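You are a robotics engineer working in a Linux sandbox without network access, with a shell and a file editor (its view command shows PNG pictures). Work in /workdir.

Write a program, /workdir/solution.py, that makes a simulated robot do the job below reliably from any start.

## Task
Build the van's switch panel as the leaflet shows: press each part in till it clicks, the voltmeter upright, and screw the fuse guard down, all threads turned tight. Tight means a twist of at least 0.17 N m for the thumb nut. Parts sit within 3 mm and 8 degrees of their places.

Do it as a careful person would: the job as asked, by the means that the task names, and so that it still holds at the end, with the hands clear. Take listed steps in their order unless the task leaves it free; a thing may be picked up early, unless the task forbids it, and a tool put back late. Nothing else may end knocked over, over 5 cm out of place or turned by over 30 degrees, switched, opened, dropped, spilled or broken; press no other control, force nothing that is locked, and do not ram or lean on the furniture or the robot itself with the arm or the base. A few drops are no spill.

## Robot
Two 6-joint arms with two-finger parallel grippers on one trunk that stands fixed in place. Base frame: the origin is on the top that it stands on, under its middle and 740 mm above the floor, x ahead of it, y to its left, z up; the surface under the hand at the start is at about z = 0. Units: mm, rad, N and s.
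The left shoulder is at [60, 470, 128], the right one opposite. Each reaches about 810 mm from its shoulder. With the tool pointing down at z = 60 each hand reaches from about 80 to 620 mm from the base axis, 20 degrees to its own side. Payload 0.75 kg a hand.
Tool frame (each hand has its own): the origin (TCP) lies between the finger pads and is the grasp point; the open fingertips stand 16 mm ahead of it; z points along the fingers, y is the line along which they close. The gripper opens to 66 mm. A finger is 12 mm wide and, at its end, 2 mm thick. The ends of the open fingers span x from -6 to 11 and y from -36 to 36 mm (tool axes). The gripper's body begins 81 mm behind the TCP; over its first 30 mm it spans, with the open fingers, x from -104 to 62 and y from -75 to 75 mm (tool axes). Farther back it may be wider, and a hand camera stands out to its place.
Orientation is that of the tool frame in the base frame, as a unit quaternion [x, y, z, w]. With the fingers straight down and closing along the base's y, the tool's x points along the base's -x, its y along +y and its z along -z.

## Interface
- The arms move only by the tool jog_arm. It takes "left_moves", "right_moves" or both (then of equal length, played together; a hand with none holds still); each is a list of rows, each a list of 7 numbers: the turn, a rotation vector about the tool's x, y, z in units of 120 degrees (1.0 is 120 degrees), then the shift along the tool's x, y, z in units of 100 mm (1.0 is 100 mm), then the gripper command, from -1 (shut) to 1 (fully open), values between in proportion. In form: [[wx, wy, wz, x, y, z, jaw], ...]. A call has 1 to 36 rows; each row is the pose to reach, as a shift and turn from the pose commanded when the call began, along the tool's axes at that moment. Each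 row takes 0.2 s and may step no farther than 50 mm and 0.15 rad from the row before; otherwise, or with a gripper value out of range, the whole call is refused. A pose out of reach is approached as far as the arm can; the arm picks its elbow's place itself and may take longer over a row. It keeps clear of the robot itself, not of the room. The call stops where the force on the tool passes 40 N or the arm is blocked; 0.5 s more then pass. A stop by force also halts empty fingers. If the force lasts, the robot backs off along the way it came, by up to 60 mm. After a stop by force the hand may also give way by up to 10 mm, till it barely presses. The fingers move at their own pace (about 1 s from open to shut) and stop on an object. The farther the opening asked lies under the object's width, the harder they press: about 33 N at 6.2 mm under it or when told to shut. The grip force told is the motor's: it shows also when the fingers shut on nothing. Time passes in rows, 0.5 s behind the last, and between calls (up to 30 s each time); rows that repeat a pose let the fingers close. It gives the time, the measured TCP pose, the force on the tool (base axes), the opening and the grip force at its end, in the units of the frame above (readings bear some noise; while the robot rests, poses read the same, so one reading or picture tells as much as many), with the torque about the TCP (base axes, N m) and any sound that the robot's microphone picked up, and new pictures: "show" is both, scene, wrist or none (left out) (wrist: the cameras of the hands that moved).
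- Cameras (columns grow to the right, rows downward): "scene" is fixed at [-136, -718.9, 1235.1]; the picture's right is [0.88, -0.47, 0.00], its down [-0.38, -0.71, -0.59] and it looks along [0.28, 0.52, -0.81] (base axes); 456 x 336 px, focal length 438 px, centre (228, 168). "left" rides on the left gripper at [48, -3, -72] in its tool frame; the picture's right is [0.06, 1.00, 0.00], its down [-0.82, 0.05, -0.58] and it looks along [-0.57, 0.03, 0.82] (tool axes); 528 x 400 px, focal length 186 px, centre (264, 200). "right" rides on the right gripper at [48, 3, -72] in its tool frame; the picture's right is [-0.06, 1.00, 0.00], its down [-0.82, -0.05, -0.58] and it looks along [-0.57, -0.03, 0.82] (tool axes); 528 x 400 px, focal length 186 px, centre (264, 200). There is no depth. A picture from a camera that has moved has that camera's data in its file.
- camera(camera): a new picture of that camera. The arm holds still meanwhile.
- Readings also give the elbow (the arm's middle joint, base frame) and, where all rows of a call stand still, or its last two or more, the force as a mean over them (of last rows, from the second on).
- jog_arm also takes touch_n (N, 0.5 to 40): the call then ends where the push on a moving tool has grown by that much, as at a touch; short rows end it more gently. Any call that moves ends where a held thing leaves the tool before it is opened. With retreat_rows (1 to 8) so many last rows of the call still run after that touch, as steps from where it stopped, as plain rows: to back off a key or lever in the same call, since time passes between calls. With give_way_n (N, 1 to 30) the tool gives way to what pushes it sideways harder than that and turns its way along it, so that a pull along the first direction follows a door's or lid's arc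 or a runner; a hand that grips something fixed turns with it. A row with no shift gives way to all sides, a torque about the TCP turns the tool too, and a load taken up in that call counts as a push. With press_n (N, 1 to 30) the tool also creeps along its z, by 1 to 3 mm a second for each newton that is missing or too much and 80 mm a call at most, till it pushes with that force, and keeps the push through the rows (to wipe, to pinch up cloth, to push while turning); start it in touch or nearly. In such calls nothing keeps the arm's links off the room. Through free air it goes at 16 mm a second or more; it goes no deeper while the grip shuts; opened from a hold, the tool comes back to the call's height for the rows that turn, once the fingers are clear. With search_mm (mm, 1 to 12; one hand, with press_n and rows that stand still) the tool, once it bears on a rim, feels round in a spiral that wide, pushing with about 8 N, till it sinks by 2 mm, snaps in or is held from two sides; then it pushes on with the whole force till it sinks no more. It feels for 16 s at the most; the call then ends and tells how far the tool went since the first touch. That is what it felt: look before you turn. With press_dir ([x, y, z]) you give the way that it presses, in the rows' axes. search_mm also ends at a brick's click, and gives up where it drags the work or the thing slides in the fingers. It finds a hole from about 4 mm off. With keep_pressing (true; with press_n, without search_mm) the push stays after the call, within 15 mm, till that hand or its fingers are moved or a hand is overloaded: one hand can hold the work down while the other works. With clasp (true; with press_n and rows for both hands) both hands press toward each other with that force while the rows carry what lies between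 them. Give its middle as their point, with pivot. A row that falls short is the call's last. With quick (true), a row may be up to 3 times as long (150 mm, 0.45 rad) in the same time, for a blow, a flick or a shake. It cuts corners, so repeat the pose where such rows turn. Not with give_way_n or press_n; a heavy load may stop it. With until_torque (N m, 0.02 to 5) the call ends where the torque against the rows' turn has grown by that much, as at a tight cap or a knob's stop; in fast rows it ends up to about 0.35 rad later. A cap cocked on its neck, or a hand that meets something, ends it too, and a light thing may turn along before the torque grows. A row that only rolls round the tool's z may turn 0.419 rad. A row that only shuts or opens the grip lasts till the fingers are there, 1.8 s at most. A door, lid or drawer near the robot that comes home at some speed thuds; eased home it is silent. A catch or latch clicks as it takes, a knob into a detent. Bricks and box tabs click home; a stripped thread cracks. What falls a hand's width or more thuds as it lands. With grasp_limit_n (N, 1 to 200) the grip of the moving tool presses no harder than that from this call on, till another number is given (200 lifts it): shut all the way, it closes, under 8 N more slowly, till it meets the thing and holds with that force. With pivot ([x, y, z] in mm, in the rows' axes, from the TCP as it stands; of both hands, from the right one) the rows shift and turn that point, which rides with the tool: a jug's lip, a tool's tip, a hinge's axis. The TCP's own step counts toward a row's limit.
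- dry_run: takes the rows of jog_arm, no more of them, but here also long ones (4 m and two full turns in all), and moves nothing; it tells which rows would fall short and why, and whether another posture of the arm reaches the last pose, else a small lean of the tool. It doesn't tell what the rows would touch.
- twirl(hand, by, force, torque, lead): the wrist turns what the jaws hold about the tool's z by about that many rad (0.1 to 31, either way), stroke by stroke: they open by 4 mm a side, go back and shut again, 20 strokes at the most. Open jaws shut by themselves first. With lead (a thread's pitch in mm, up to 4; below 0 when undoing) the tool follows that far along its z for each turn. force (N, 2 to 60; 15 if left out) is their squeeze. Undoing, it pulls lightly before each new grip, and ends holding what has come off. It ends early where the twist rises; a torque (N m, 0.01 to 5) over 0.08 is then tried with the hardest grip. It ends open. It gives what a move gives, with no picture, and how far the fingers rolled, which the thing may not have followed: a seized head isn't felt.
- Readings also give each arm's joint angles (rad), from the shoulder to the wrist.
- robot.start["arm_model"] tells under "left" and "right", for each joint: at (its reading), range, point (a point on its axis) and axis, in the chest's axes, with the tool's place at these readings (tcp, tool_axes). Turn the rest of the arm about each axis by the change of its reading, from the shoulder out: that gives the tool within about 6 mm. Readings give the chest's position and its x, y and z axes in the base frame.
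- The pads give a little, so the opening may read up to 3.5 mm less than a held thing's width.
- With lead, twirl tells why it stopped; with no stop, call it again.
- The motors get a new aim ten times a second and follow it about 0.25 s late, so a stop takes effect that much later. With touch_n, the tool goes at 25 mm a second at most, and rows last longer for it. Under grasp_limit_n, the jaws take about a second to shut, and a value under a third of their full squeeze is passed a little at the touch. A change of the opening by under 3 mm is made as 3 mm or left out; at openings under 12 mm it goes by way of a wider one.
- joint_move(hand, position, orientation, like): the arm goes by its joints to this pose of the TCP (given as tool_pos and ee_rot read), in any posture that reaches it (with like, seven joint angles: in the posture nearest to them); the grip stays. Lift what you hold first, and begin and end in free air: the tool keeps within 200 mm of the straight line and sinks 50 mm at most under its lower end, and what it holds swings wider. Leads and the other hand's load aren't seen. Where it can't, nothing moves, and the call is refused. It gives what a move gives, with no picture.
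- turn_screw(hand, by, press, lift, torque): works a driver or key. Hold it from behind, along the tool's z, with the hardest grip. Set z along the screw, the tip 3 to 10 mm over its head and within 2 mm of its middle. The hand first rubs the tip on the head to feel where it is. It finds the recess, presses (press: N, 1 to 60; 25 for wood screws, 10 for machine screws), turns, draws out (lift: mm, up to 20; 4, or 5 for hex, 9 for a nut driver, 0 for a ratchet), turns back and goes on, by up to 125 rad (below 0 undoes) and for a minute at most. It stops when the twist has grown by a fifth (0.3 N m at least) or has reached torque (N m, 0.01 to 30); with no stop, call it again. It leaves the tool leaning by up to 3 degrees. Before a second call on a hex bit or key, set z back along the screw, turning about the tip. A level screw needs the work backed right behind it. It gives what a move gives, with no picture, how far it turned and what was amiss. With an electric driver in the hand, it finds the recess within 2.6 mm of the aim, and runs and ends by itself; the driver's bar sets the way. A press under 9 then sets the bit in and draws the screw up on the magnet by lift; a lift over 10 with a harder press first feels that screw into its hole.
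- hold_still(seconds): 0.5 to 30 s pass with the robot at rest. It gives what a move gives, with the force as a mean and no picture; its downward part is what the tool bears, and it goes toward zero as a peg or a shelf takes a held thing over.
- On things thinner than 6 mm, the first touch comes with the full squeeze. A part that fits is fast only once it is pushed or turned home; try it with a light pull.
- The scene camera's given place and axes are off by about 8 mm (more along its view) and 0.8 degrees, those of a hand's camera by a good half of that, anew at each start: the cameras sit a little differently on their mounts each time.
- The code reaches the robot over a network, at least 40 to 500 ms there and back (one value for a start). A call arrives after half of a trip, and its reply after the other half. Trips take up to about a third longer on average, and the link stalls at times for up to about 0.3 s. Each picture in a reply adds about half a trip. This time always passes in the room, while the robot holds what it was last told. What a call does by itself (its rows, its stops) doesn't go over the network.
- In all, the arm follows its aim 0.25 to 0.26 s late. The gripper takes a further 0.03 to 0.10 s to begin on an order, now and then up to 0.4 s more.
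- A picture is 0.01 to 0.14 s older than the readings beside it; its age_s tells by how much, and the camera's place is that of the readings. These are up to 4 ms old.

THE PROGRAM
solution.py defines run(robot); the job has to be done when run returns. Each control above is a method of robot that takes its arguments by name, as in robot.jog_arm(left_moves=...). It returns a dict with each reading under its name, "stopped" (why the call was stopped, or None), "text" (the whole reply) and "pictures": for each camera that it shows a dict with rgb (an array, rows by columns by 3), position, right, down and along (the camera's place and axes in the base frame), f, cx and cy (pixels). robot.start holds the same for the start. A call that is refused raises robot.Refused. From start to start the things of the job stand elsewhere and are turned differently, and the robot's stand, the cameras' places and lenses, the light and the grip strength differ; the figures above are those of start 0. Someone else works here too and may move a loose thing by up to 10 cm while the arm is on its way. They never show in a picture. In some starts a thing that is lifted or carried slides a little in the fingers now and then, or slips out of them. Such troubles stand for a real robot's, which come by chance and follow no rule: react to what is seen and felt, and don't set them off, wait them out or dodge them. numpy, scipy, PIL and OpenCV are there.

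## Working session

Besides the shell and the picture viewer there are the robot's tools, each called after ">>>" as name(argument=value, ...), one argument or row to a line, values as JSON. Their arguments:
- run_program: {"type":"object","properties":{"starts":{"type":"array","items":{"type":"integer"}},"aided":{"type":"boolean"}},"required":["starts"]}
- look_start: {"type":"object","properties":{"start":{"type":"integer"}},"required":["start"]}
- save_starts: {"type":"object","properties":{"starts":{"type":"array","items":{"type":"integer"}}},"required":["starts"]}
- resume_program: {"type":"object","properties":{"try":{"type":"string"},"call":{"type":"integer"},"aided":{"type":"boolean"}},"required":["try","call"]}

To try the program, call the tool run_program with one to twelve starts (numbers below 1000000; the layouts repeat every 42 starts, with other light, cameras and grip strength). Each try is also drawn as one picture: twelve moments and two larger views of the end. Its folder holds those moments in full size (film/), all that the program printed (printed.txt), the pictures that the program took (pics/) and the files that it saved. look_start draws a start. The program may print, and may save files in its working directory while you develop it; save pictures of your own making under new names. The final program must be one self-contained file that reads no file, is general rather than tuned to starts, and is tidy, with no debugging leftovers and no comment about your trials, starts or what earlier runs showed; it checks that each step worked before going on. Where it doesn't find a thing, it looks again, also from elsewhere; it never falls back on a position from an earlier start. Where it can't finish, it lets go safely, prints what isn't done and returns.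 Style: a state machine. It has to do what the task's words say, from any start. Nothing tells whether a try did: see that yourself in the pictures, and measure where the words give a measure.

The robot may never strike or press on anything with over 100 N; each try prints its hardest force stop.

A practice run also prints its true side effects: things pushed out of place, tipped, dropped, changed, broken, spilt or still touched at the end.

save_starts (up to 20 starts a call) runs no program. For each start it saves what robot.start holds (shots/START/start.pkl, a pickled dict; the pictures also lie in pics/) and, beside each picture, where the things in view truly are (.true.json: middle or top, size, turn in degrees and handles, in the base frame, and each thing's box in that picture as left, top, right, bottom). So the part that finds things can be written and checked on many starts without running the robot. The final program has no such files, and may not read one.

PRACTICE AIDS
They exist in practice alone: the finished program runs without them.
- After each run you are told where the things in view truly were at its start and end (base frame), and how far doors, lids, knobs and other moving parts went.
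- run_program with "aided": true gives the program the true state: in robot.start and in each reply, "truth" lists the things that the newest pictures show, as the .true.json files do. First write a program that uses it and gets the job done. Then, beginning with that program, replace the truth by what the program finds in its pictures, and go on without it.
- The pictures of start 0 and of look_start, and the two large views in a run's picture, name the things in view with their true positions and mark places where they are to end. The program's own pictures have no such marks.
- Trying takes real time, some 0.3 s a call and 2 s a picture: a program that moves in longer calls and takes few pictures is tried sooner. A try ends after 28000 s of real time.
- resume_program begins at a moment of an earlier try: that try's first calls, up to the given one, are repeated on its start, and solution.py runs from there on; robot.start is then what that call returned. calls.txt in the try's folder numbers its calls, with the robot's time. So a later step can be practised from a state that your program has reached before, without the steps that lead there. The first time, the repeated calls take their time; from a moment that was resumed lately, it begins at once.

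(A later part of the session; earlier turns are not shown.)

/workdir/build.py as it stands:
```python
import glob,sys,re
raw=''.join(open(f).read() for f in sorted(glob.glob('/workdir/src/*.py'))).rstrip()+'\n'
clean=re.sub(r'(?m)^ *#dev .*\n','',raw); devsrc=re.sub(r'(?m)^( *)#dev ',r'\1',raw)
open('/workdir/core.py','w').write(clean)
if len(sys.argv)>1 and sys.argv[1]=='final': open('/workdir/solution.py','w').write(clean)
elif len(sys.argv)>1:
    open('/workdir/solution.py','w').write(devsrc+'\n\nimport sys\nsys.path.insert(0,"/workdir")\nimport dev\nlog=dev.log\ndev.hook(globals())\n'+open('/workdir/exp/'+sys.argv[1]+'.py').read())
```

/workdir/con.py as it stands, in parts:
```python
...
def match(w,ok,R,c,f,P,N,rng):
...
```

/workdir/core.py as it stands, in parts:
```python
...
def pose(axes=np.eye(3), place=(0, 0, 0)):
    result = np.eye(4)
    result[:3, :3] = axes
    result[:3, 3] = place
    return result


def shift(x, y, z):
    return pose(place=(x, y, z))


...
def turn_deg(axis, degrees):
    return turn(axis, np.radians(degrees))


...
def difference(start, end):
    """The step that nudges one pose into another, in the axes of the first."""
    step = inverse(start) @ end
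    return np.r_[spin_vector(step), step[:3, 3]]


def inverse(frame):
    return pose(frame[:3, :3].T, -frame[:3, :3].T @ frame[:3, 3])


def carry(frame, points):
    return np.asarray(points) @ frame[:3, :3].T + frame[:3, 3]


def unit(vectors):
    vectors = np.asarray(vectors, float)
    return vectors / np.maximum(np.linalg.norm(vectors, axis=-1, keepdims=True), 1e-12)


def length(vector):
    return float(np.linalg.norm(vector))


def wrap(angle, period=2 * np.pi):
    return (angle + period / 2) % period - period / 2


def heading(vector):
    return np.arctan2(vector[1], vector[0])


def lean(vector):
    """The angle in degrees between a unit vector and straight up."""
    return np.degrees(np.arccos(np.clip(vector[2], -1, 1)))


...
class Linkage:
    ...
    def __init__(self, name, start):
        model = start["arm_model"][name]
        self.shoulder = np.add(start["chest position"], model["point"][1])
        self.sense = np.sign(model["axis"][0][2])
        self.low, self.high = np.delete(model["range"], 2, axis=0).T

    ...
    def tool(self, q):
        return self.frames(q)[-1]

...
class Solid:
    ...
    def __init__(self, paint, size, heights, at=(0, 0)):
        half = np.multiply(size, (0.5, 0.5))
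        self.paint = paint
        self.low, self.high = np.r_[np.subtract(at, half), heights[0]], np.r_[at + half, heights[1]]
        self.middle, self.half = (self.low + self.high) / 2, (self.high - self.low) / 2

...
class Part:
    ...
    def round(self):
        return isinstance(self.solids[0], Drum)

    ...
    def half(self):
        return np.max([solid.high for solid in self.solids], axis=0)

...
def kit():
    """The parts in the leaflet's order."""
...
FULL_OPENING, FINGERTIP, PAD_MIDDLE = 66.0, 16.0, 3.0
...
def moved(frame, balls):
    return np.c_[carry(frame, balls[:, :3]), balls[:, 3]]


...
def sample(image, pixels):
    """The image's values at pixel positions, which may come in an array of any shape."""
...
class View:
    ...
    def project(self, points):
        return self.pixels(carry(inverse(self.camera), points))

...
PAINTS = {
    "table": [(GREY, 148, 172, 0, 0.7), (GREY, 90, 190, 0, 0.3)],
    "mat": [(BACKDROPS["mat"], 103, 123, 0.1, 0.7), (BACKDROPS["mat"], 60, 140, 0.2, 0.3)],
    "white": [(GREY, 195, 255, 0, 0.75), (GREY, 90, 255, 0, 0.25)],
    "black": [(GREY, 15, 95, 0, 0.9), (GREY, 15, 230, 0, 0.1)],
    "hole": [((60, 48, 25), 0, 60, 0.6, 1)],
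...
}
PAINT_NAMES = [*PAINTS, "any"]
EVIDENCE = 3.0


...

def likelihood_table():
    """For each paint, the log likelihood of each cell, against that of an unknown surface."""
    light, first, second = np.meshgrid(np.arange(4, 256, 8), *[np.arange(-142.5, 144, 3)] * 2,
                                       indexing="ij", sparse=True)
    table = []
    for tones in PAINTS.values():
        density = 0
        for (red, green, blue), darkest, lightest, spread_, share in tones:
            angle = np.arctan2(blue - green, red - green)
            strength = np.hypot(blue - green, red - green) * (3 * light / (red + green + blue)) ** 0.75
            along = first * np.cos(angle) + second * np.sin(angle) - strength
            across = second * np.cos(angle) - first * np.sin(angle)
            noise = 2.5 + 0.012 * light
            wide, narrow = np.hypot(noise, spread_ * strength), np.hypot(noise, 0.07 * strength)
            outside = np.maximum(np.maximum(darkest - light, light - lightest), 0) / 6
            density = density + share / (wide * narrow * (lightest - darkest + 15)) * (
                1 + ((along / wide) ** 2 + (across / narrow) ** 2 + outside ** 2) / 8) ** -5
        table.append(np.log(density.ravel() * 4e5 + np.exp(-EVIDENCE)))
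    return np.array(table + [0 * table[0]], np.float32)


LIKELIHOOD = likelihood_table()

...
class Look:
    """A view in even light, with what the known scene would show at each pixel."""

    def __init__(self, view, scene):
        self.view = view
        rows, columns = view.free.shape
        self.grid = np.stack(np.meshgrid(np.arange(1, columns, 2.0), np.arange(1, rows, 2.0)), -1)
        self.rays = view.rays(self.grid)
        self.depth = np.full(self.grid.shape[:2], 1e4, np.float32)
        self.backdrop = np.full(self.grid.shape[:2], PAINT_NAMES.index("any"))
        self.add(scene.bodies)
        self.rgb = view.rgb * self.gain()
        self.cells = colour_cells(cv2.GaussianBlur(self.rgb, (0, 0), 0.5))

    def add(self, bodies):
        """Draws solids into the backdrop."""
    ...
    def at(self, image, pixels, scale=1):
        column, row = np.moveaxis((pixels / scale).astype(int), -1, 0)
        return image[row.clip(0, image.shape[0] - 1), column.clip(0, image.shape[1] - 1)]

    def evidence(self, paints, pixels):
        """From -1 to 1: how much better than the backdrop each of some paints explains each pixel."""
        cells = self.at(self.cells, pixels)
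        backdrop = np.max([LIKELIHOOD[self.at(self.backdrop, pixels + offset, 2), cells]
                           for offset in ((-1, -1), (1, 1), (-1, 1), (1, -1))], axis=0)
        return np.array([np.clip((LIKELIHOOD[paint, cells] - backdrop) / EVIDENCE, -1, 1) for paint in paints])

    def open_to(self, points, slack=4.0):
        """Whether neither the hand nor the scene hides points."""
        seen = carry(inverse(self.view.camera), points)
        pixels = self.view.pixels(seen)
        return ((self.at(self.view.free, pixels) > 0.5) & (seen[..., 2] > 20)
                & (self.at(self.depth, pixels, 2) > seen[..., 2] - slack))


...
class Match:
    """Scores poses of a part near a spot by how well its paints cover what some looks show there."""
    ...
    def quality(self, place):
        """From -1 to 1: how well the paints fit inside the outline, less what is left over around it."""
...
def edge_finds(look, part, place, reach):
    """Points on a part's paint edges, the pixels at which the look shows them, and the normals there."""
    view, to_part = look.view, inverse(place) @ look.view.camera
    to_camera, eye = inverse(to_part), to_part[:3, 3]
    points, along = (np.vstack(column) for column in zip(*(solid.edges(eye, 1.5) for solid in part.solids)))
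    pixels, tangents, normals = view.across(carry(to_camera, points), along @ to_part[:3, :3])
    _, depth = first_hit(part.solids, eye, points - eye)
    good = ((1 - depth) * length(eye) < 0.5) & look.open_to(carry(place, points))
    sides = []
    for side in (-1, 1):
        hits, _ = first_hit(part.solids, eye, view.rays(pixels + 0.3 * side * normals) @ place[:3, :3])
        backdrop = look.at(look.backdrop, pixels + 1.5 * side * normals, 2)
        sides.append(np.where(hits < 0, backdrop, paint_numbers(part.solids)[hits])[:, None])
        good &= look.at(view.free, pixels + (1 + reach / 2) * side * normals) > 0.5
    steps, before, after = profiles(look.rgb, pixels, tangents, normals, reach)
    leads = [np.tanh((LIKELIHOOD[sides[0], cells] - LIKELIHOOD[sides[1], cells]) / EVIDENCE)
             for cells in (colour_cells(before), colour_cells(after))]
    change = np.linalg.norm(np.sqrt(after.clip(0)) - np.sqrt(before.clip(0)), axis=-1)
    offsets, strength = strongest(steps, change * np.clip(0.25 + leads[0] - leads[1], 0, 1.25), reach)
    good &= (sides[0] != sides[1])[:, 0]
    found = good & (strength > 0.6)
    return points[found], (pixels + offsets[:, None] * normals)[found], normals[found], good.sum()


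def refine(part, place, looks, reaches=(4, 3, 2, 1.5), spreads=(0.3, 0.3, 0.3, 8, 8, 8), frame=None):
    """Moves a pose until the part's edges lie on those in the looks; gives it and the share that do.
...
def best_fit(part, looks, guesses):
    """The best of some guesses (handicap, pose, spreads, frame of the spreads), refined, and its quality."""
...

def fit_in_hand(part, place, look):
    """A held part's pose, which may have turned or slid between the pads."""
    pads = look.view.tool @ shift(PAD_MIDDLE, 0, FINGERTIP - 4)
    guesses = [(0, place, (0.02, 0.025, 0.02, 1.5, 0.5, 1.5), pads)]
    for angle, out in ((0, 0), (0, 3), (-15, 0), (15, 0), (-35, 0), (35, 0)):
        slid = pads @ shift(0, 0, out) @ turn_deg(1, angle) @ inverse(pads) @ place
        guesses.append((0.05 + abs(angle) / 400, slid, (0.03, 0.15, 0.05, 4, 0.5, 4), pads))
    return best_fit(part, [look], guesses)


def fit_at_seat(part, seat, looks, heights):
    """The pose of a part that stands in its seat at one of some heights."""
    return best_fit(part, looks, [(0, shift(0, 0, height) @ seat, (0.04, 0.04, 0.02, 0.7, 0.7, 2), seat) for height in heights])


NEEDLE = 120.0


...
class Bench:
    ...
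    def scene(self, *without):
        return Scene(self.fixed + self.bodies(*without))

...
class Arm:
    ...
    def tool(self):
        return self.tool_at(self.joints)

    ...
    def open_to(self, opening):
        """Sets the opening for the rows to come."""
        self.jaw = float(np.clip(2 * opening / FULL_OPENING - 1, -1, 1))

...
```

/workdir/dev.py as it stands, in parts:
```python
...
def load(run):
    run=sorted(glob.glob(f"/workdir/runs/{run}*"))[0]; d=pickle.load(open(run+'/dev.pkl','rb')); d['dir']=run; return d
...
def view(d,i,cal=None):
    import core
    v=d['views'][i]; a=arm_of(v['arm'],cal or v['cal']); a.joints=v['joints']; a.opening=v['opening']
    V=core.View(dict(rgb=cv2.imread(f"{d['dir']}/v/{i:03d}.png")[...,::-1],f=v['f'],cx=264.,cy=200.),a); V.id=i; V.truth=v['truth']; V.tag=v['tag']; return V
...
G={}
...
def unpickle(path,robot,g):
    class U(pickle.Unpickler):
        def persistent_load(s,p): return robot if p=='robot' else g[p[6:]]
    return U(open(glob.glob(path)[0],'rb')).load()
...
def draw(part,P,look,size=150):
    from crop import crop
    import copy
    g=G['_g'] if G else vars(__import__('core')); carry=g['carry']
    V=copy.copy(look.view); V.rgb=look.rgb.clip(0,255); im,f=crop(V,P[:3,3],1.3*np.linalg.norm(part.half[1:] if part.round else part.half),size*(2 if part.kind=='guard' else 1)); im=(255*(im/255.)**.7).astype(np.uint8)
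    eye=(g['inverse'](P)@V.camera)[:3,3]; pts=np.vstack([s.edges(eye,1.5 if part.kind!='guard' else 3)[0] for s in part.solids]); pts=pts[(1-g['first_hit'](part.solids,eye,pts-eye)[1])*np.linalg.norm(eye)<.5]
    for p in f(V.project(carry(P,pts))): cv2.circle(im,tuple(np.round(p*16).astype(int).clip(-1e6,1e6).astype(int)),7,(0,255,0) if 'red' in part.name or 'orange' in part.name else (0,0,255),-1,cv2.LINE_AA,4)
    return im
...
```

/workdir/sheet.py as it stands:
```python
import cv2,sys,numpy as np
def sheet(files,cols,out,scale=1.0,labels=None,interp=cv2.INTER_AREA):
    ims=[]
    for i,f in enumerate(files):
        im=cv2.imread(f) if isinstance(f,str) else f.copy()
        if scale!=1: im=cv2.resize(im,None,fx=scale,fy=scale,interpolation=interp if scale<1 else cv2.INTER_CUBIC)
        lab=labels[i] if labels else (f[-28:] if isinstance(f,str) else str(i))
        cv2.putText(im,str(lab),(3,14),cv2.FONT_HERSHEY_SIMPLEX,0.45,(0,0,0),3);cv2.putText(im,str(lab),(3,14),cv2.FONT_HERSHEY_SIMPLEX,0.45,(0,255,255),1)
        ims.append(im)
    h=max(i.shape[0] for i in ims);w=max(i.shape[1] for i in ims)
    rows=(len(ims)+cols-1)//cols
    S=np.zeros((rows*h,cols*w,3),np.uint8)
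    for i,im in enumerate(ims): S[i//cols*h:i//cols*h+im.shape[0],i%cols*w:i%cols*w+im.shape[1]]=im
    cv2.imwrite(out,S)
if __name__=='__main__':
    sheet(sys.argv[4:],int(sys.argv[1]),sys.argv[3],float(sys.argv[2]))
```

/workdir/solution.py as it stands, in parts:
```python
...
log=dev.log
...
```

View /workdir/view/a.png

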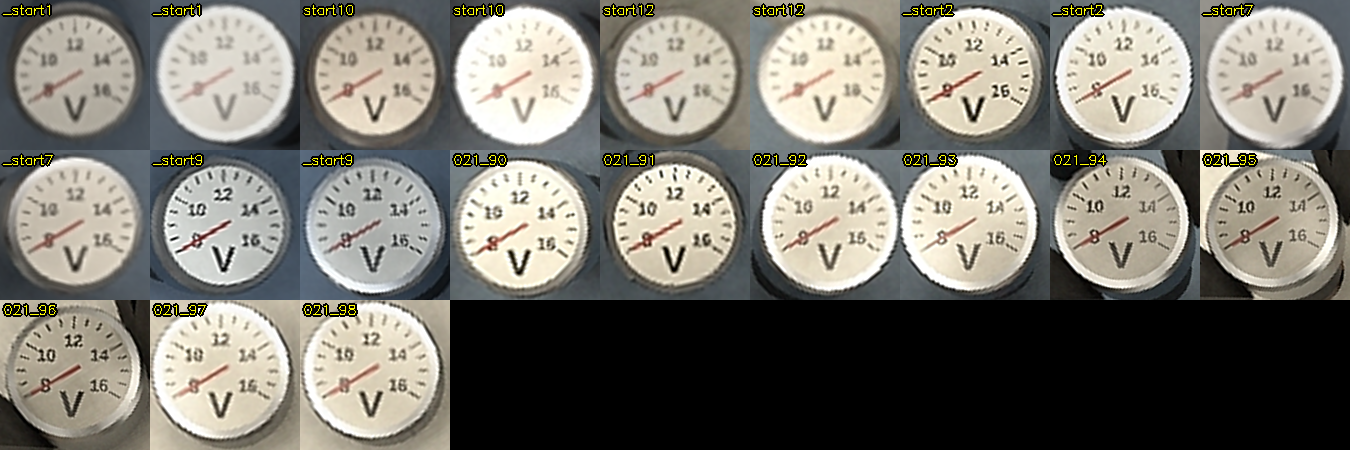

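```bash
cd /workdir && python3 - <<'E'
import re
s=open('src/e_find.py').read()
i=s.index('NEEDLE = 120.0')
s=s[:i]+'''def dial_marks():
    """Points on the dark marks of the voltmeter's face, with x towards the top of its scale."""
    def stroke(start, end):
        return np.linspace(start, end, int(2 * length(np.subtract(end, start))) + 1)

    def ray(degrees, inner, outer):
        return carry(turn_deg(2, degrees), stroke((inner, 0, 0), (outer, 0, 0)))

    marks = [ray(15 * i, 12.3, 13.7) for i in range(-8, 9)] + [ray(120, -1.5, 11.5)]
    marks += [stroke((-11.7, 0, 0), (-6.2, y, 0)) for y in (-2.2, 2.2)]
    marks += [ray(60 * i, 8.3, 8.3) + stroke((-1, y, 0), (1, y, 0)) for i in range(-2, 2) for y in (-1.1, 1.1)]
    return np.vstack(marks)


DIAL_MARKS, DIAL_PITCH = dial_marks(), 0.25


def read_dial(part, place, looks):
    """The angle in degrees from the voltmeter's x to the top of its scale; None if that is not seen."""
    steps = np.arange(-20, 20, DIAL_PITCH)
    grid = np.stack([*np.meshgrid(steps, steps), np.full((len(steps),) * 2, part.half[2])], -1)
    angles, scores = np.arange(0, 360, 1.0), []
    marks = np.array([carry(turn_deg(2, angle), DIAL_MARKS)[:, :2] for angle in angles])
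    offsets = np.stack(np.meshgrid(*[np.arange(-3, 3.1, 0.4)] * 2), -1).reshape(-1, 1, 1, 2)
    for look in looks:
        if unit(look.view.camera[:3, 3] - place[:3, 3]) @ place[:3, 2] > 0.5:
            green = sample(look.rgb[..., 1], look.view.project(carry(place, grid)))
            paper = cv2.morphologyEx(green, cv2.MORPH_CLOSE, np.ones((11, 11)))
            dark = np.minimum(1 - green / (paper + 1), 0.4) * (paper > 0.6 * np.median(paper[50:-50, 50:-50]))
            dark = ((dark - cv2.GaussianBlur(dark, (0, 0), 8)) * look.open_to(carry(place, grid))).astype(np.float32)
            scores.append(sample(dark, (marks + offsets - steps[0]) / DIAL_PITCH + 0.5).mean(2).max(0))
    if not scores:
        return None
    scores = gaussian_filter1d(np.sum(scores, axis=0), 1, mode="wrap")
    best = angles[scores.argmax()]
    #dev log('dial scores', scores.max().round(3), (scores[abs(wrap(angles - best, 360)) > 25].max() / scores.max()).round(2))
    return float(best) if scores[abs(wrap(angles - best, 360)) > 25].max() < 0.8 * scores.max() else None
'''
open('src/e_find.py','w').write(s)
E
cat > t31.py <<'E'
import pickle,time,core,numpy as np
src=open('solution.py').read().split('\nimport sys\nsys.path')[0]; G={'log':lambda *a:print('   ',*a,end=' ')}; exec(src,G)
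from core import *
part=[p for p in kit() if p.name=='voltmeter'][0]
for r,P,looks,yaw,tilt in pickle.load(open('dial.pkl','rb')):
    for L in [looks]+([[l] for l in looks] if len(looks)>1 else []):
        t0=time.time(); a=G['read_dial'](part,P,L)
        print(r,len(L),tilt,None if a is None else round(wrap(np.degrees(heading((P@turn_deg(2,a))[:3,0]))-yaw-90,360),1),round(time.time()-t0,2))
E
python3 build.py full; OMP_NUM_THREADS=1 python3 t31.py
```

```text
    dial scores 0.46 0.62 011_start1 3 0 -0.1 1.08
    dial scores 0.169 0.65 011_start1 1 0 -0.1 0.28
    dial scores 0.116 0.58 011_start1 1 0 -0.1 0.19
    dial scores 0.174 0.61 011_start1 1 0 -0.1 0.19
    dial scores 0.506 0.6 012_start10 3 0 -0.4 0.55
    dial scores 0.196 0.6 012_start10 1 0 -0.4 0.22
    dial scores 0.138 0.59 012_start10 1 0 0.6 0.41
    dial scores 0.173 0.59 012_start10 1 0 -0.4 0.21
    dial scores 0.218 0.66 012_start11 3 81 52.3 0.21
012_start11 1 81 None 0.0
    dial scores 0.218 0.66 012_start11 1 81 52.3 0.18
012_start11 1 81 None 0.0
    dial scores 0.443 0.6 012_start12 3 0 -0.5 0.53
    dial scores 0.16 0.58 012_start12 1 0 -0.5 0.19
    dial scores 0.159 0.62 012_start12 1 0 -0.5 0.19
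    dial scores 0.124 0.6 012_start12 1 0 -0.5 0.19
    dial scores 0.654 0.64 012_start2 3 0 -0.5 0.88
    dial scores 0.22 0.66 012_start2 1 0 -0.5 0.22
    dial scores 0.2 0.61 012_start2 1 0 -0.5 0.22
    dial scores 0.233 0.65 012_start2 1 0 -0.5 0.21
012_start3 3 81 None 0.0
012_start3 1 81 None 0.0
012_start3 1 81 None 0.0
012_start3 1 81 None 0.0
    dial scores 0.211 0.66 012_start5 3 81 70.4 0.23
    dial scores 0.211 0.66 012_start5 1 81 70.4 0.22
012_start5 1 81 None 0.0
012_start5 1 81 None 0.0
    dial scores 0.57 0.62 012_start7 3 0 0.1 0.57
    dial scores 0.177 0.61 012_start7 1 0 0.1 0.41
    dial scores 0.192 0.63 012_start7 1 0 0.1 0.18
    dial scores 0.201 0.64 012_start7 1 0 0.1 0.17
    dial scores 0.682 0.63 012_start9 3 0 0.6 0.51
    dial scores 0.242 0.65 012_start9 1 0 -0.4 0.19
    dial scores 0.234 0.62 012_start9 1 0 0.6 0.19
    dial scores 0.215 0.6 012_start9 1 0 -0.4 0.18
    dial scores 0.207 0.68 021_90 1 0 0.0 0.18
    dial scores 0.236 0.65 021_91 1 0 -1.0 0.17
    dial scores 0.202 0.68 021_92 1 0 -1.0 0.17
    dial scores 0.208 0.63 021_93 1 0 -0.0 0.36
    dial scores 0.201 0.63 021_94 1 1 -0.0 0.21
    dial scores 0.191 0.64 021_95 1 4 -0.0 0.22
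    dial scores 0.191 0.66 021_96 1 3 -1.0 0.21
    dial scores 0.198 0.63 021_97 1 0 -0.1 0.22
    dial scores 0.214 0.61 021_98 1 0 -0.1 0.19
```

```bash
cd /workdir && cat > hh.py <<'E'
# in-hand cases of a run: (view id, part, prior, look, truth centre, tilt, yaw)
import dev,core,glob,pickle,os,re,numpy as np,cv2
from core import *
def cases(run,kinds=('hand',)):
    d=dev.load(run); marks=sorted(int(os.path.basename(f)[:-4]) for f in glob.glob(d['dir']+'/m/*.pkl'))
    for line in open(d['dir']+'/log.txt'):
        m=re.match(r'(\w+) v(\d+) q (\S+).*truth \[(.*)\] yaw (\S+) tilt (\S+)',line)
        if not m or m[1] not in kinds: continue
        i=int(m[2]); call=d['views'][i]['call']; c=max(x for x in marks if x<call)
        job=dev.unpickle(f"{d['dir']}/m/{c}.pkl",None,vars(core))['job']; V=dev.view(d,i)
        part=job.part; fresh=[p for p in kit() if p.name==part.name][0]; fresh.place=part.place
        prior=V.tool@inverse(job.grasp.tool) if m[1]=='hand' else part.place
        yield i,fresh,prior,Look(V,job.bench.scene(part)),np.array(m[4].split(),float),float(m[6]),float(m[5]),float(m[3])
E
cat > t32.py <<'E'
from hh import *
from sheet import sheet
ims=[];lab=[]
for i,part,prior,L,c,tilt,yaw,q0 in cases('021'):
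    P,q=fit_in_hand(part,prior,L)
    if q>.42 or i==191 or i==192: continue
    M=Match(part,P[:3,3],[L],36); e=refine(part,P,[L],spreads=(.001,)*3+(.01,)*3)[1]
    print(i,part.name,f'q {q:.2f} region {M.quality(P):.2f} edges {e:.2f}',P[:3,3]-c,difference(prior,P))
    ims.append(dev.draw(part,P,L)); lab.append(i)
    # likelihood picture
    import copy; L2=copy.copy(L); g=np.stack(np.meshgrid(np.arange(528.),np.arange(400.)),-1); ev=L.evidence([PAINT_NAMES.index(part.colour),PAINT_NAMES.index('black')],g)
    L2.rgb=np.stack([ev[0]*127+127,ev[1]*127+127,0*ev[0]+100],-1); ims.append(dev.draw(part,P,L2)); lab.append(i)
sheet(ims,10,'view/a.png',1,lab)
E
OMP_NUM_THREADS=1 python3 t32.py
```

```text
51 yellow rocker q 0.12 region -0.29 edges 0.57 [0.44 0.49 4.34] [ 0.01 -0.   -0.01 -0.02  0.73  2.58]
52 yellow rocker q 0.30 region -0.06 edges 0.59 [-0.01  0.71  4.34] [ 0.02 -0.   -0.01 -0.08  0.75  2.43]
95 voltmeter q 0.32 region 0.20 edges 0.41 [-1.14 -0.87  3.93] [-0.04 -0.   -0.    0.09 -0.65  1.02]
96 voltmeter q 0.38 region 0.38 edges 0.46 [-2.14 -2.02  4.38] [-0.11 -0.   -0.    0.   -2.45  2.48]
131 orange fuse q 0.31 region 0.28 edges 0.45 [-1.39 -0.04  1.15] [ 0.13 -0.   -0.    0.19  0.4  -0.96]
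132 orange fuse q -0.09 region -0.60 edges 0.53 [-0.07  0.04 -0.52] [-0.12 -0.01 -0.    0.04 -1.46 -0.98]
138 orange fuse q 0.26 region 0.04 edges 0.43 [-0.69  0.32  1.39] [ 0.    0.    0.    0.   -0.19  0.15]
139 orange fuse q 0.30 region 0.07 edges 0.60 [-0.63  0.3   0.99] [ 0.04  0.01  0.01  0.04 -0.09  0.23]
156 orange fuse q 0.41 region 0.35 edges 0.52 [-0.38 -0.33  0.85] [-0.   -0.   -0.    0.17 -0.54  0.04]
157 orange fuse q 0.36 region 0.22 edges 0.39 [-0.09 -0.75  0.56] [ 0.01 -0.   -0.    0.03 -2.74 -1.13]
158 orange fuse q 0.02 region -0.32 edges 0.54 [-3.29 -0.81 -0.68] [-0.31 -0.01 -0.01 -0.   -0.19  0.8 ]
193 red fuse q 0.38 region 0.77 edges 0.27 [-0.26  0.8   1.66] [ 0.71  0.01 -0.02  0.3   4.79  4.68]
199 red fuse q 0.17 region -0.32 edges 0.51 [-0.59 -0.24  0.67] [ 0.02 -0.   -0.    0.06  0.33  0.3 ]
200 red fuse q 0.25 region -0.09 edges 0.66 [ 0.01 -1.23  0.39] [-0.09  0.   -0.    0.07 -0.76  0.11]
252 red fuse q 0.20 region 0.01 edges 0.53 [ 1.98 -0.58 -0.37] [-0.13 -0.    0.    0.04 -2.52 -2.52]
253 red fuse q 0.08 region -0.37 edges 0.51 [-0.45 -1.11  2.96] [ 0.01 -0.   -0.   -0.01 -0.4   0.37]
```

View /workdir/view/a.png

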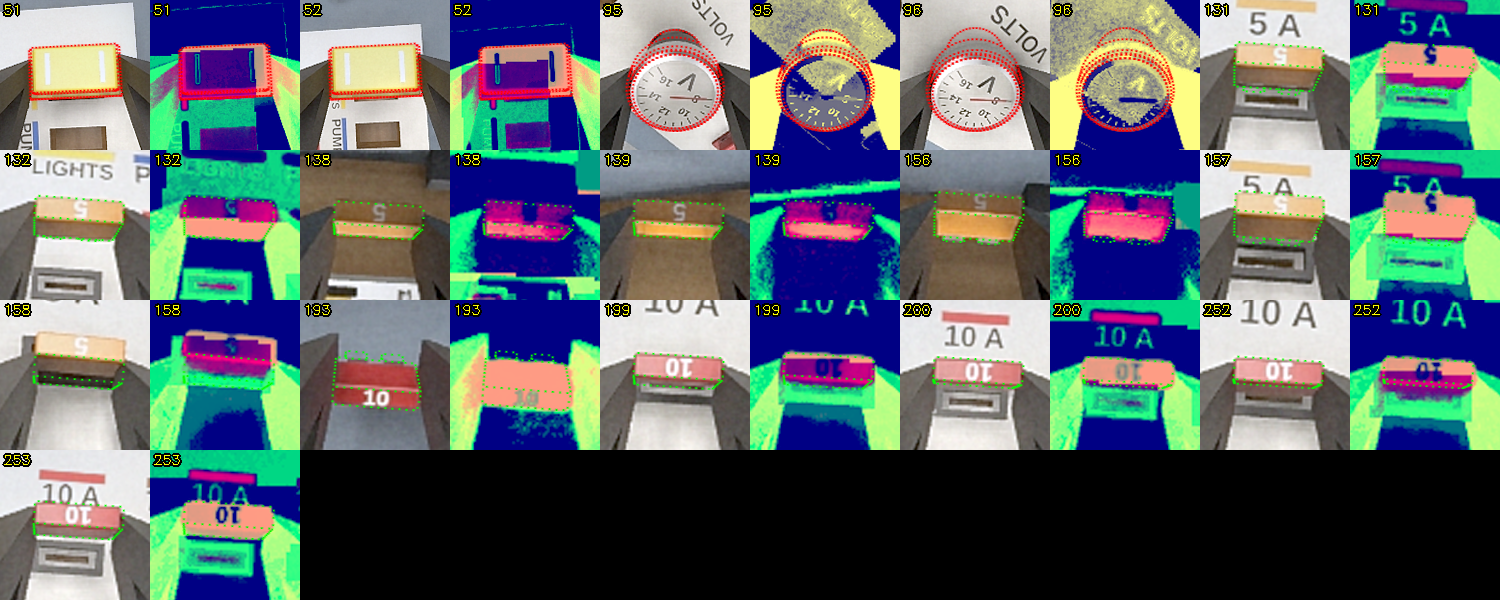

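```bash
cd /workdir && cp -r src src_v2 && python3 - <<'E'
s=open('src/e_find.py').read()
def rep(a,b):
    global s
    assert s.count(a)==1,(s.count(a),a); s=s.replace(a,b)
rep('''def likelihood_table():
    """For each paint, the log likelihood of each cell, against that of an unknown surface."""''',
'''def likelihood_table(glare):
    """For each paint, the log likelihood of each cell, against that of an unknown surface.

    With glare, the bright paints may also show washed out.
    """''')
rep('''    for tones in PAINTS.values():
        density = 0
''','''    for name, tones in PAINTS.items():
        density = 0
        if glare and name in GLOSSY:
            tones = tones + [(np.add(tones[0][0], 185 - np.mean(tones[0][0])), 125, 245, 0.35, 0.4)]
''')
rep('''np.hypot(noise, spread_ * strength), np.hypot(noise, 0.07 * strength)''','''np.hypot(noise, spread_ * strength), np.hypot(noise, 0.07 * strength * (1 + glare))''')
rep('''PAINT_NAMES = [*PAINTS, "any"]
''','''PAINT_NAMES = [*PAINTS, "any"]
GLOSSY = ("yellow", "green", "red", "blue", "orange", "brown", "teal")
''')
rep('LIKELIHOOD = likelihood_table()','LIKELIHOODS = {glare: likelihood_table(glare) for glare in (False, True)}')
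rep('''    def __init__(self, view, scene):
        self.view = view
''','''    def __init__(self, view, scene, glare=False):
        self.view, self.likelihood = view, LIKELIHOODS[glare]
''')
rep('np.max([LIKELIHOOD[self.at(','np.max([self.likelihood[self.at(')
rep('np.clip((LIKELIHOOD[paint, cells]','np.clip((self.likelihood[paint, cells]')
rep('(LIKELIHOOD[sides[0], cells] - LIKELIHOOD[sides[1], cells])','(look.likelihood[sides[0], cells] - look.likelihood[sides[1], cells])')
i=s.index('def fit_in_hand'); j=s.index('def fit_at_seat')
s=s[:i]+'''def fit_in_hand(part, place, look):
    """A held part's pose, which may have turned or slid between the pads, and the fit's quality.

    One picture tells little about depth, so that stays as it was unless the part has clearly moved.
    """
    pads, camera = look.view.tool @ shift(PAD_MIDDLE, 0, FINGERTIP - 4), look.view.camera
    ahead = unit(place[:3, 3] - camera[:3, 3])
    right = unit(np.cross(camera[:3, 1], ahead))
    sight = pose(np.array([right, np.cross(ahead, right), ahead]).T, place[:3, 3])
    guesses = [(0, place, (0.003, 0.003, 0.01, 0.4, 0.25, 0.03), sight)]
    for angle, out in ((0, 0), (0, 3), (0, 7), (-15, 0), (15, 0), (-35, 0), (35, 0)):
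        slid = pads @ shift(0, 0, out) @ turn_deg(1, angle) @ inverse(pads) @ place
        guesses.append((0.1 + abs(angle) / 500, slid, (0.03, 0.1, 0.05, 3, 0.5, 3), pads))
    return best_fit(part, [look], guesses)


'''+s[j:]
open('src/e_find.py','w').write(s)
E
python3 build.py full; sed -i 's/Look(V,job.bench.scene(part))/Look(V,job.bench.scene(part),True)/' hh.py
cat > t32.py <<'E'
from hh import *
import core
bf=core.best_fit; ALL=[]
def spy(part,looks,guesses):
    ALL[:]=[bf(part,looks,[g]) for g in guesses]; return bf(part,looks,guesses)
core.best_fit=spy
for i,part,prior,L,c,tilt,yaw,q0 in cases('021'):
    P,q=fit_in_hand(part,prior,L); k=np.argmax([a[1] for a in ALL])
    print(i,part.name[:8],f'q {q:.2f} k{k} tight {ALL[0][1]:.2f} best other {max(a[1] for a in ALL[1:]):.2f} prior',(prior[:3,3]-c).round(1),'fit',(P[:3,3]-c).round(1),round(lean(prior[:3,2])-tilt),round(lean(P[:3,2])-tilt))
E
OMP_NUM_THREADS=1 python3 t32.py
```

```text
44 yellow r q 0.71 k0 tight 0.71 best other 0.65 prior [-0.1  0.2  0.8] fit [-0.1  0.2  0.8] -1 -1
45 yellow r q 0.75 k0 tight 0.75 best other 0.67 prior [-0.3  0.2  0.2] fit [-0.3  0.1  0.2] -3 -3
50 yellow r q 0.67 k0 tight 0.67 best other 0.56 prior [-0.5 -0.  -0.7] fit [-0.5  0.  -0.7] -4 -4
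51 yellow r q 0.26 k0 tight 0.26 best other 0.25 prior [0.4 1.2 1.8] fit [0.4 0.8 1.7] -4 -4
52 yellow r q 0.43 k0 tight 0.40 best other 0.39 prior [-0.1  1.5  1.9] fit [-0.2  3.5 -2.5] -4 -3
53 yellow r q 0.70 k1 tight 0.64 best other 0.70 prior [ 0.7 -0.5  1.3] fit [-0.4  0.2  3.4] -4 1
58 yellow r q 0.78 k0 tight 0.78 best other 0.69 prior [0.1 0.7 0.4] fit [0.1 0.8 0.4] 1 1
59 yellow r q 0.63 k0 tight 0.63 best other 0.59 prior [ 0.5 -0.3  1.7] fit [ 0.6 -0.3  1.7] -2 -2
60 yellow r q 0.53 k0 tight 0.53 best other 0.50 prior [0.  0.  1.7] fit [0.1 0.1 1.7] -1 -1
67 blue roc q 0.69 k1 tight 0.62 best other 0.69 prior [-0.5  0.3 -0.9] fit [-0.   0.4  0.2] -2 -2
68 blue roc q 0.61 k0 tight 0.61 best other 0.55 prior [-0.3  0.5  0.7] fit [-0.3  0.5  0.7] -1 -1
69 blue roc q 0.59 k0 tight 0.59 best other 0.53 prior [ 0.1 -0.2  0.7] fit [ 0.1 -0.4  0.8] 3 3
76 green ro q 0.66 k2 tight 0.47 best other 0.67 prior [ 1.7  1.  -0.1] fit [-0.5  0.5 -0.7] -2 -2
77 green ro q 0.68 k1 tight 0.60 best other 0.68 prior [-0.5  1.3  1.5] fit [-0.5  0.9  0.6] -1 1
78 green ro q 0.62 k2 tight 0.62 best other 0.63 prior [-0.1  0.8  1.7] fit [0.  0.6 1.1] 0 0
85 red rock q 0.75 k0 tight 0.75 best other 0.75 prior [-0.9 -0.4  0.9] fit [-1.  -0.2  0.9] -1 -1
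86 red rock q 0.56 k0 tight 0.56 best other 0.54 prior [ 0.2 -0.2  2.1] fit [ 0.2 -0.2  2.1] -2 -2
87 red rock q 0.43 k1 tight 0.41 best other 0.43 prior [-0.1 -0.2  1.3] fit [-0.1 -0.7  0.7] 0 -1
94 voltmete q 0.41 k1 tight 0.38 best other 0.41 prior [ 0.4 -1.5  0.5] fit [-0.  -1.   2.5] 1 4
95 voltmete q 0.27 k0 tight 0.27 best other 0.23 prior [-0.8 -0.3  2.9] fit [-0.8 -0.3  2.9] -4 -4
96 voltmete q 0.33 k0 tight 0.33 best other 0.32 prior [-0.3 -0.2  2.1] fit [-0.3 -0.3  2. ] 1 1
103 charger q 0.72 k0 tight 0.72 best other 0.65 prior [-0.2 -0.5  1. ] fit [-0.2 -0.5  1. ] 0 0
104 charger q 0.61 k0 tight 0.61 best other 0.56 prior [-0.2  0.1  1.1] fit [-0.2  0.1  1.1] 0 0
105 charger q 0.51 k2 tight 0.51 best other 0.52 prior [-0.4  0.6  1.7] fit [-0.5  0.3  1.4] 1 0
112 outlet q 0.86 k0 tight 0.86 best other 0.76 prior [-0.3 -0.3  1.2] fit [-0.4 -0.3  1.2] 0 0
113 outlet q 0.70 k0 tight 0.70 best other 0.61 prior [-0.5  0.2  0.9] fit [-0.6  0.2  0.9] 0 0
114 outlet q 0.72 k0 tight 0.72 best other 0.59 prior [-0.2 -1.4  1.5] fit [-0.2 -1.2  1.6] 0 0
121 knob q 0.77 k1 tight 0.69 best other 0.77 prior [-0.8  0.6  1.1] fit [-0.7 -0.5 -0.1] 1 2
122 knob q 0.81 k0 tight 0.81 best other 0.76 prior [ 0.1 -1.3  0.7] fit [-0.  -1.3  0.7] -1 -1
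123 knob q 0.77 k0 tight 0.77 best other 0.69 prior [-0.4  0.5  1. ] fit [-0.5  0.4  1. ] 1 1
130 orange f q 0.50 k0 tight 0.50 best other 0.41 prior [-1.3 -1.   1.2] fit [-1.3 -1.   1.3] -1 -1
131 orange f q 0.34 k0 tight 0.34 best other 0.29 prior [-1.  -0.2  2.1] fit [-0.9 -0.2  2.2] -1 -1
132 orange f q -0.04 k1 tight -0.12 best other -0.04 prior [-1.4 -0.   0.6] fit [-0.7  0.   1. ] 4 -1
133 orange f q 0.60 k5 tight 0.48 best other 0.58 prior [-0.5  0.5  1.7] fit [-2.9  0.5  2.2] 7 -1
138 orange f q 0.29 k0 tight 0.29 best other 0.18 prior [-0.5  0.3  1.6] fit [-0.6  0.3  1.5] -1 -1
139 orange f q 0.25 k0 tight 0.25 best other 0.23 prior [-0.4  0.2  1.1] fit [-0.4  0.2  1. ] -1 -1
147 orange f q 0.78 k0 tight 0.78 best other 0.69 prior [ 0.6 -1.2  0.7] fit [ 0.4 -1.1  0.7] -3 -3
148 orange f q 0.68 k0 tight 0.68 best other 0.60 prior [0.2 0.3 1. ] fit [0.2 0.3 1. ] -3 -3
156 orange f q 0.40 k0 tight 0.40 best other 0.30 prior [-0.3 -0.2  1.4] fit [-0.4 -0.3  1.2] -1 -1
157 orange f q 0.35 k2 tight 0.15 best other 0.31 prior [-2.8 -0.8  1.7] fit [ 1.7 -0.9 -2.6] -3 0
158 orange f q 0.22 k3 tight -0.16 best other 0.19 prior [-3.4 -0.8 -1.5] fit [ 2.6 -0.8 -5.1] -12 -12
164 orange f q 0.46 k4 tight 0.38 best other 0.45 prior [ 2.6 -0.4  0.5] fit [ 0.7 -0.5  0.5] 25 8
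165 orange f q 0.52 k1 tight 0.50 best other 0.52 prior [ 1.3 -1.   0.5] fit [ 1.2 -1.2  1.2] -7 -2
166 orange f q 0.57 k0 tight 0.57 best other 0.52 prior [ 1.9 -0.6  2.3] fit [ 1.8 -0.6  2.3] -1 -1
167 orange f q 0.61 k0 tight 0.61 best other 0.54 prior [ 1.5 -0.5  2.2] fit [ 1.5 -0.5  2.2] -1 -1
168 orange f q 0.54 k0 tight 0.54 best other 0.47 prior [ 1.3 -0.5  2.5] fit [ 1.3 -0.5  2.5] -2 -2
169 orange f q 0.52 k1 tight 0.38 best other 0.52 prior [ 1. -1. -0.] fit [ 0.9 -0.7  1.6] -4 1
179 orange f q 0.54 k1 tight 0.39 best other 0.54 prior [-0.7 -0.2 -0.2] fit [ 0.5 -0.3  1.4] -2 0
180 orange f q 0.73 k0 tight 0.73 best other 0.61 prior [ 0.6 -0.4  0.8] fit [ 0.6 -0.4  0.8] 0 0
181 orange f q 0.44 k2 tight 0.43 best other 0.45 prior [ 0.3 -1.1  0.1] fit [ 0.1 -1.2 -1.1] -1 4
182 orange f q 0.61 k5 tight 0.56 best other 0.60 prior [-1.  -1.3  0.2] fit [-1.2 -1.3 -0.5] 0 4
189 red fuse q 0.65 k2 tight 0.57 best other 0.66 prior [0.1 0.3 1.3] fit [-0.9 -0.3 -0.1] -1 0
190 red fuse q 0.48 k0 tight 0.48 best other 0.43 prior [-0.7 -0.4  1. ] fit [-0.7 -0.4  1.1] -1 -1
191 red fuse q 0.10 k4 tight 0.06 best other 0.09 prior [-6.6 -1.5 -4.4] fit [-7.2 -1.4 -0.8] -46 -33
192 red fuse q -0.24 k4 tight -0.30 best other -0.21 prior [-5.7 -1.1 -4.6] fit [-5.6 -0.9 -1.3] -46 -33
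193 red fuse q 0.38 k6 tight -0.08 best other 0.37 prior [4.4 0.5 6.5] fit [-0.4  0.6  2. ] 47 6
198 red fuse q 0.39 k1 tight 0.37 best other 0.39 prior [-0.4  0.6  1.8] fit [0.3 0.6 1.5] -1 3
199 red fuse q 0.30 k5 tight 0.24 best other 0.29 prior [-0.3 -0.3  0.4] fit [ 1.5 -0.4  1.4] -3 12
200 red fuse q 0.30 k1 tight 0.25 best other 0.29 prior [-0.8 -1.3  0.3] fit [ 0.3 -1.4 -1.2] -2 2
201 red fuse q 0.56 k0 tight 0.56 best other 0.46 prior [ 0.3 -0.5  0.4] fit [ 0.3 -0.6  0.4] 3 3
206 red fuse q 0.55 k0 tight 0.55 best other 0.53 prior [-0.3 -0.8  1.1] fit [-0.3 -0.8  0.9] 0 0
207 red fuse q 0.47 k0 tight 0.47 best other 0.44 prior [ 1.4 -1.   0.6] fit [ 1.5 -0.9  0.6] 3 3
212 red fuse q 0.75 k0 tight 0.75 best other 0.70 prior [ 0.8 -0.4  0.6] fit [ 0.6 -0.3  0.6] -1 -1
213 red fuse q 0.72 k0 tight 0.72 best other 0.61 prior [ 0.  -0.1 -0.1] fit [ 0.  -0.1 -0.1] -1 -1
218 red fuse q 0.41 k2 tight 0.38 best other 0.45 prior [ 0.2 -0.2  1.6] fit [ 2.3 -0.2  0.9] -2 3
219 red fuse q 0.58 k0 tight 0.58 best other 0.47 prior [ 1.5 -0.3  0.9] fit [ 1.5 -0.3  0.9] 3 3
224 red fuse q 0.55 k2 tight 0.28 best other 0.53 prior [-0.3 -0.4  2.3] fit [ 1.  -1.1  0.7] -1 2
225 red fuse q 0.53 k0 tight 0.53 best other 0.51 prior [-1.   0.2  0.7] fit [-1.   0.2  0.8] 0 0
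230 red fuse q 0.54 k3 tight 0.31 best other 0.55 prior [ 0.5 -0.5  1.5] fit [ 5.4 -3.2 -0.8] 0 5
231 red fuse q 0.59 k0 tight 0.59 best other 0.46 prior [ 1.5  0.1 -0.2] fit [ 1.5  0.2 -0.2] 4 4
236 red fuse q 0.59 k0 tight 0.59 best other 0.50 prior [-1.   0.7  0.6] fit [-1.   0.7  0.6] 0 0
237 red fuse q 0.53 k0 tight 0.53 best other 0.48 prior [ 1.3 -0.3  0.8] fit [ 1.3 -0.3  0.8] 3 3
242 red fuse q 0.82 k0 tight 0.82 best other 0.75 prior [ 0.1 -0.   1.1] fit [-0.  0.  1.] -1 -1
243 red fuse q 0.73 k0 tight 0.73 best other 0.63 prior [-0.1 -0.   1.1] fit [-0.1 -0.   1.1] -1 -1
251 red fuse q 0.56 k0 tight 0.56 best other 0.49 prior [-2.  -0.   1.4] fit [-2.  -0.   1.5] -1 -1
252 red fuse q 0.28 k2 tight 0.16 best other 0.30 prior [-0.5 -0.6  2.1] fit [ 1.9 -0.6 -0.2] -1 6
253 red fuse q 0.14 k2 tight 0.06 best other 0.13 prior [-0.8 -1.1  2.6] fit [ 0.1 -1.   0.4] -1 1
254 red fuse q 0.51 k0 tight 0.51 best other 0.47 prior [-1.   1.1  1.5] fit [-1.   1.1  1.5] 0 0
```

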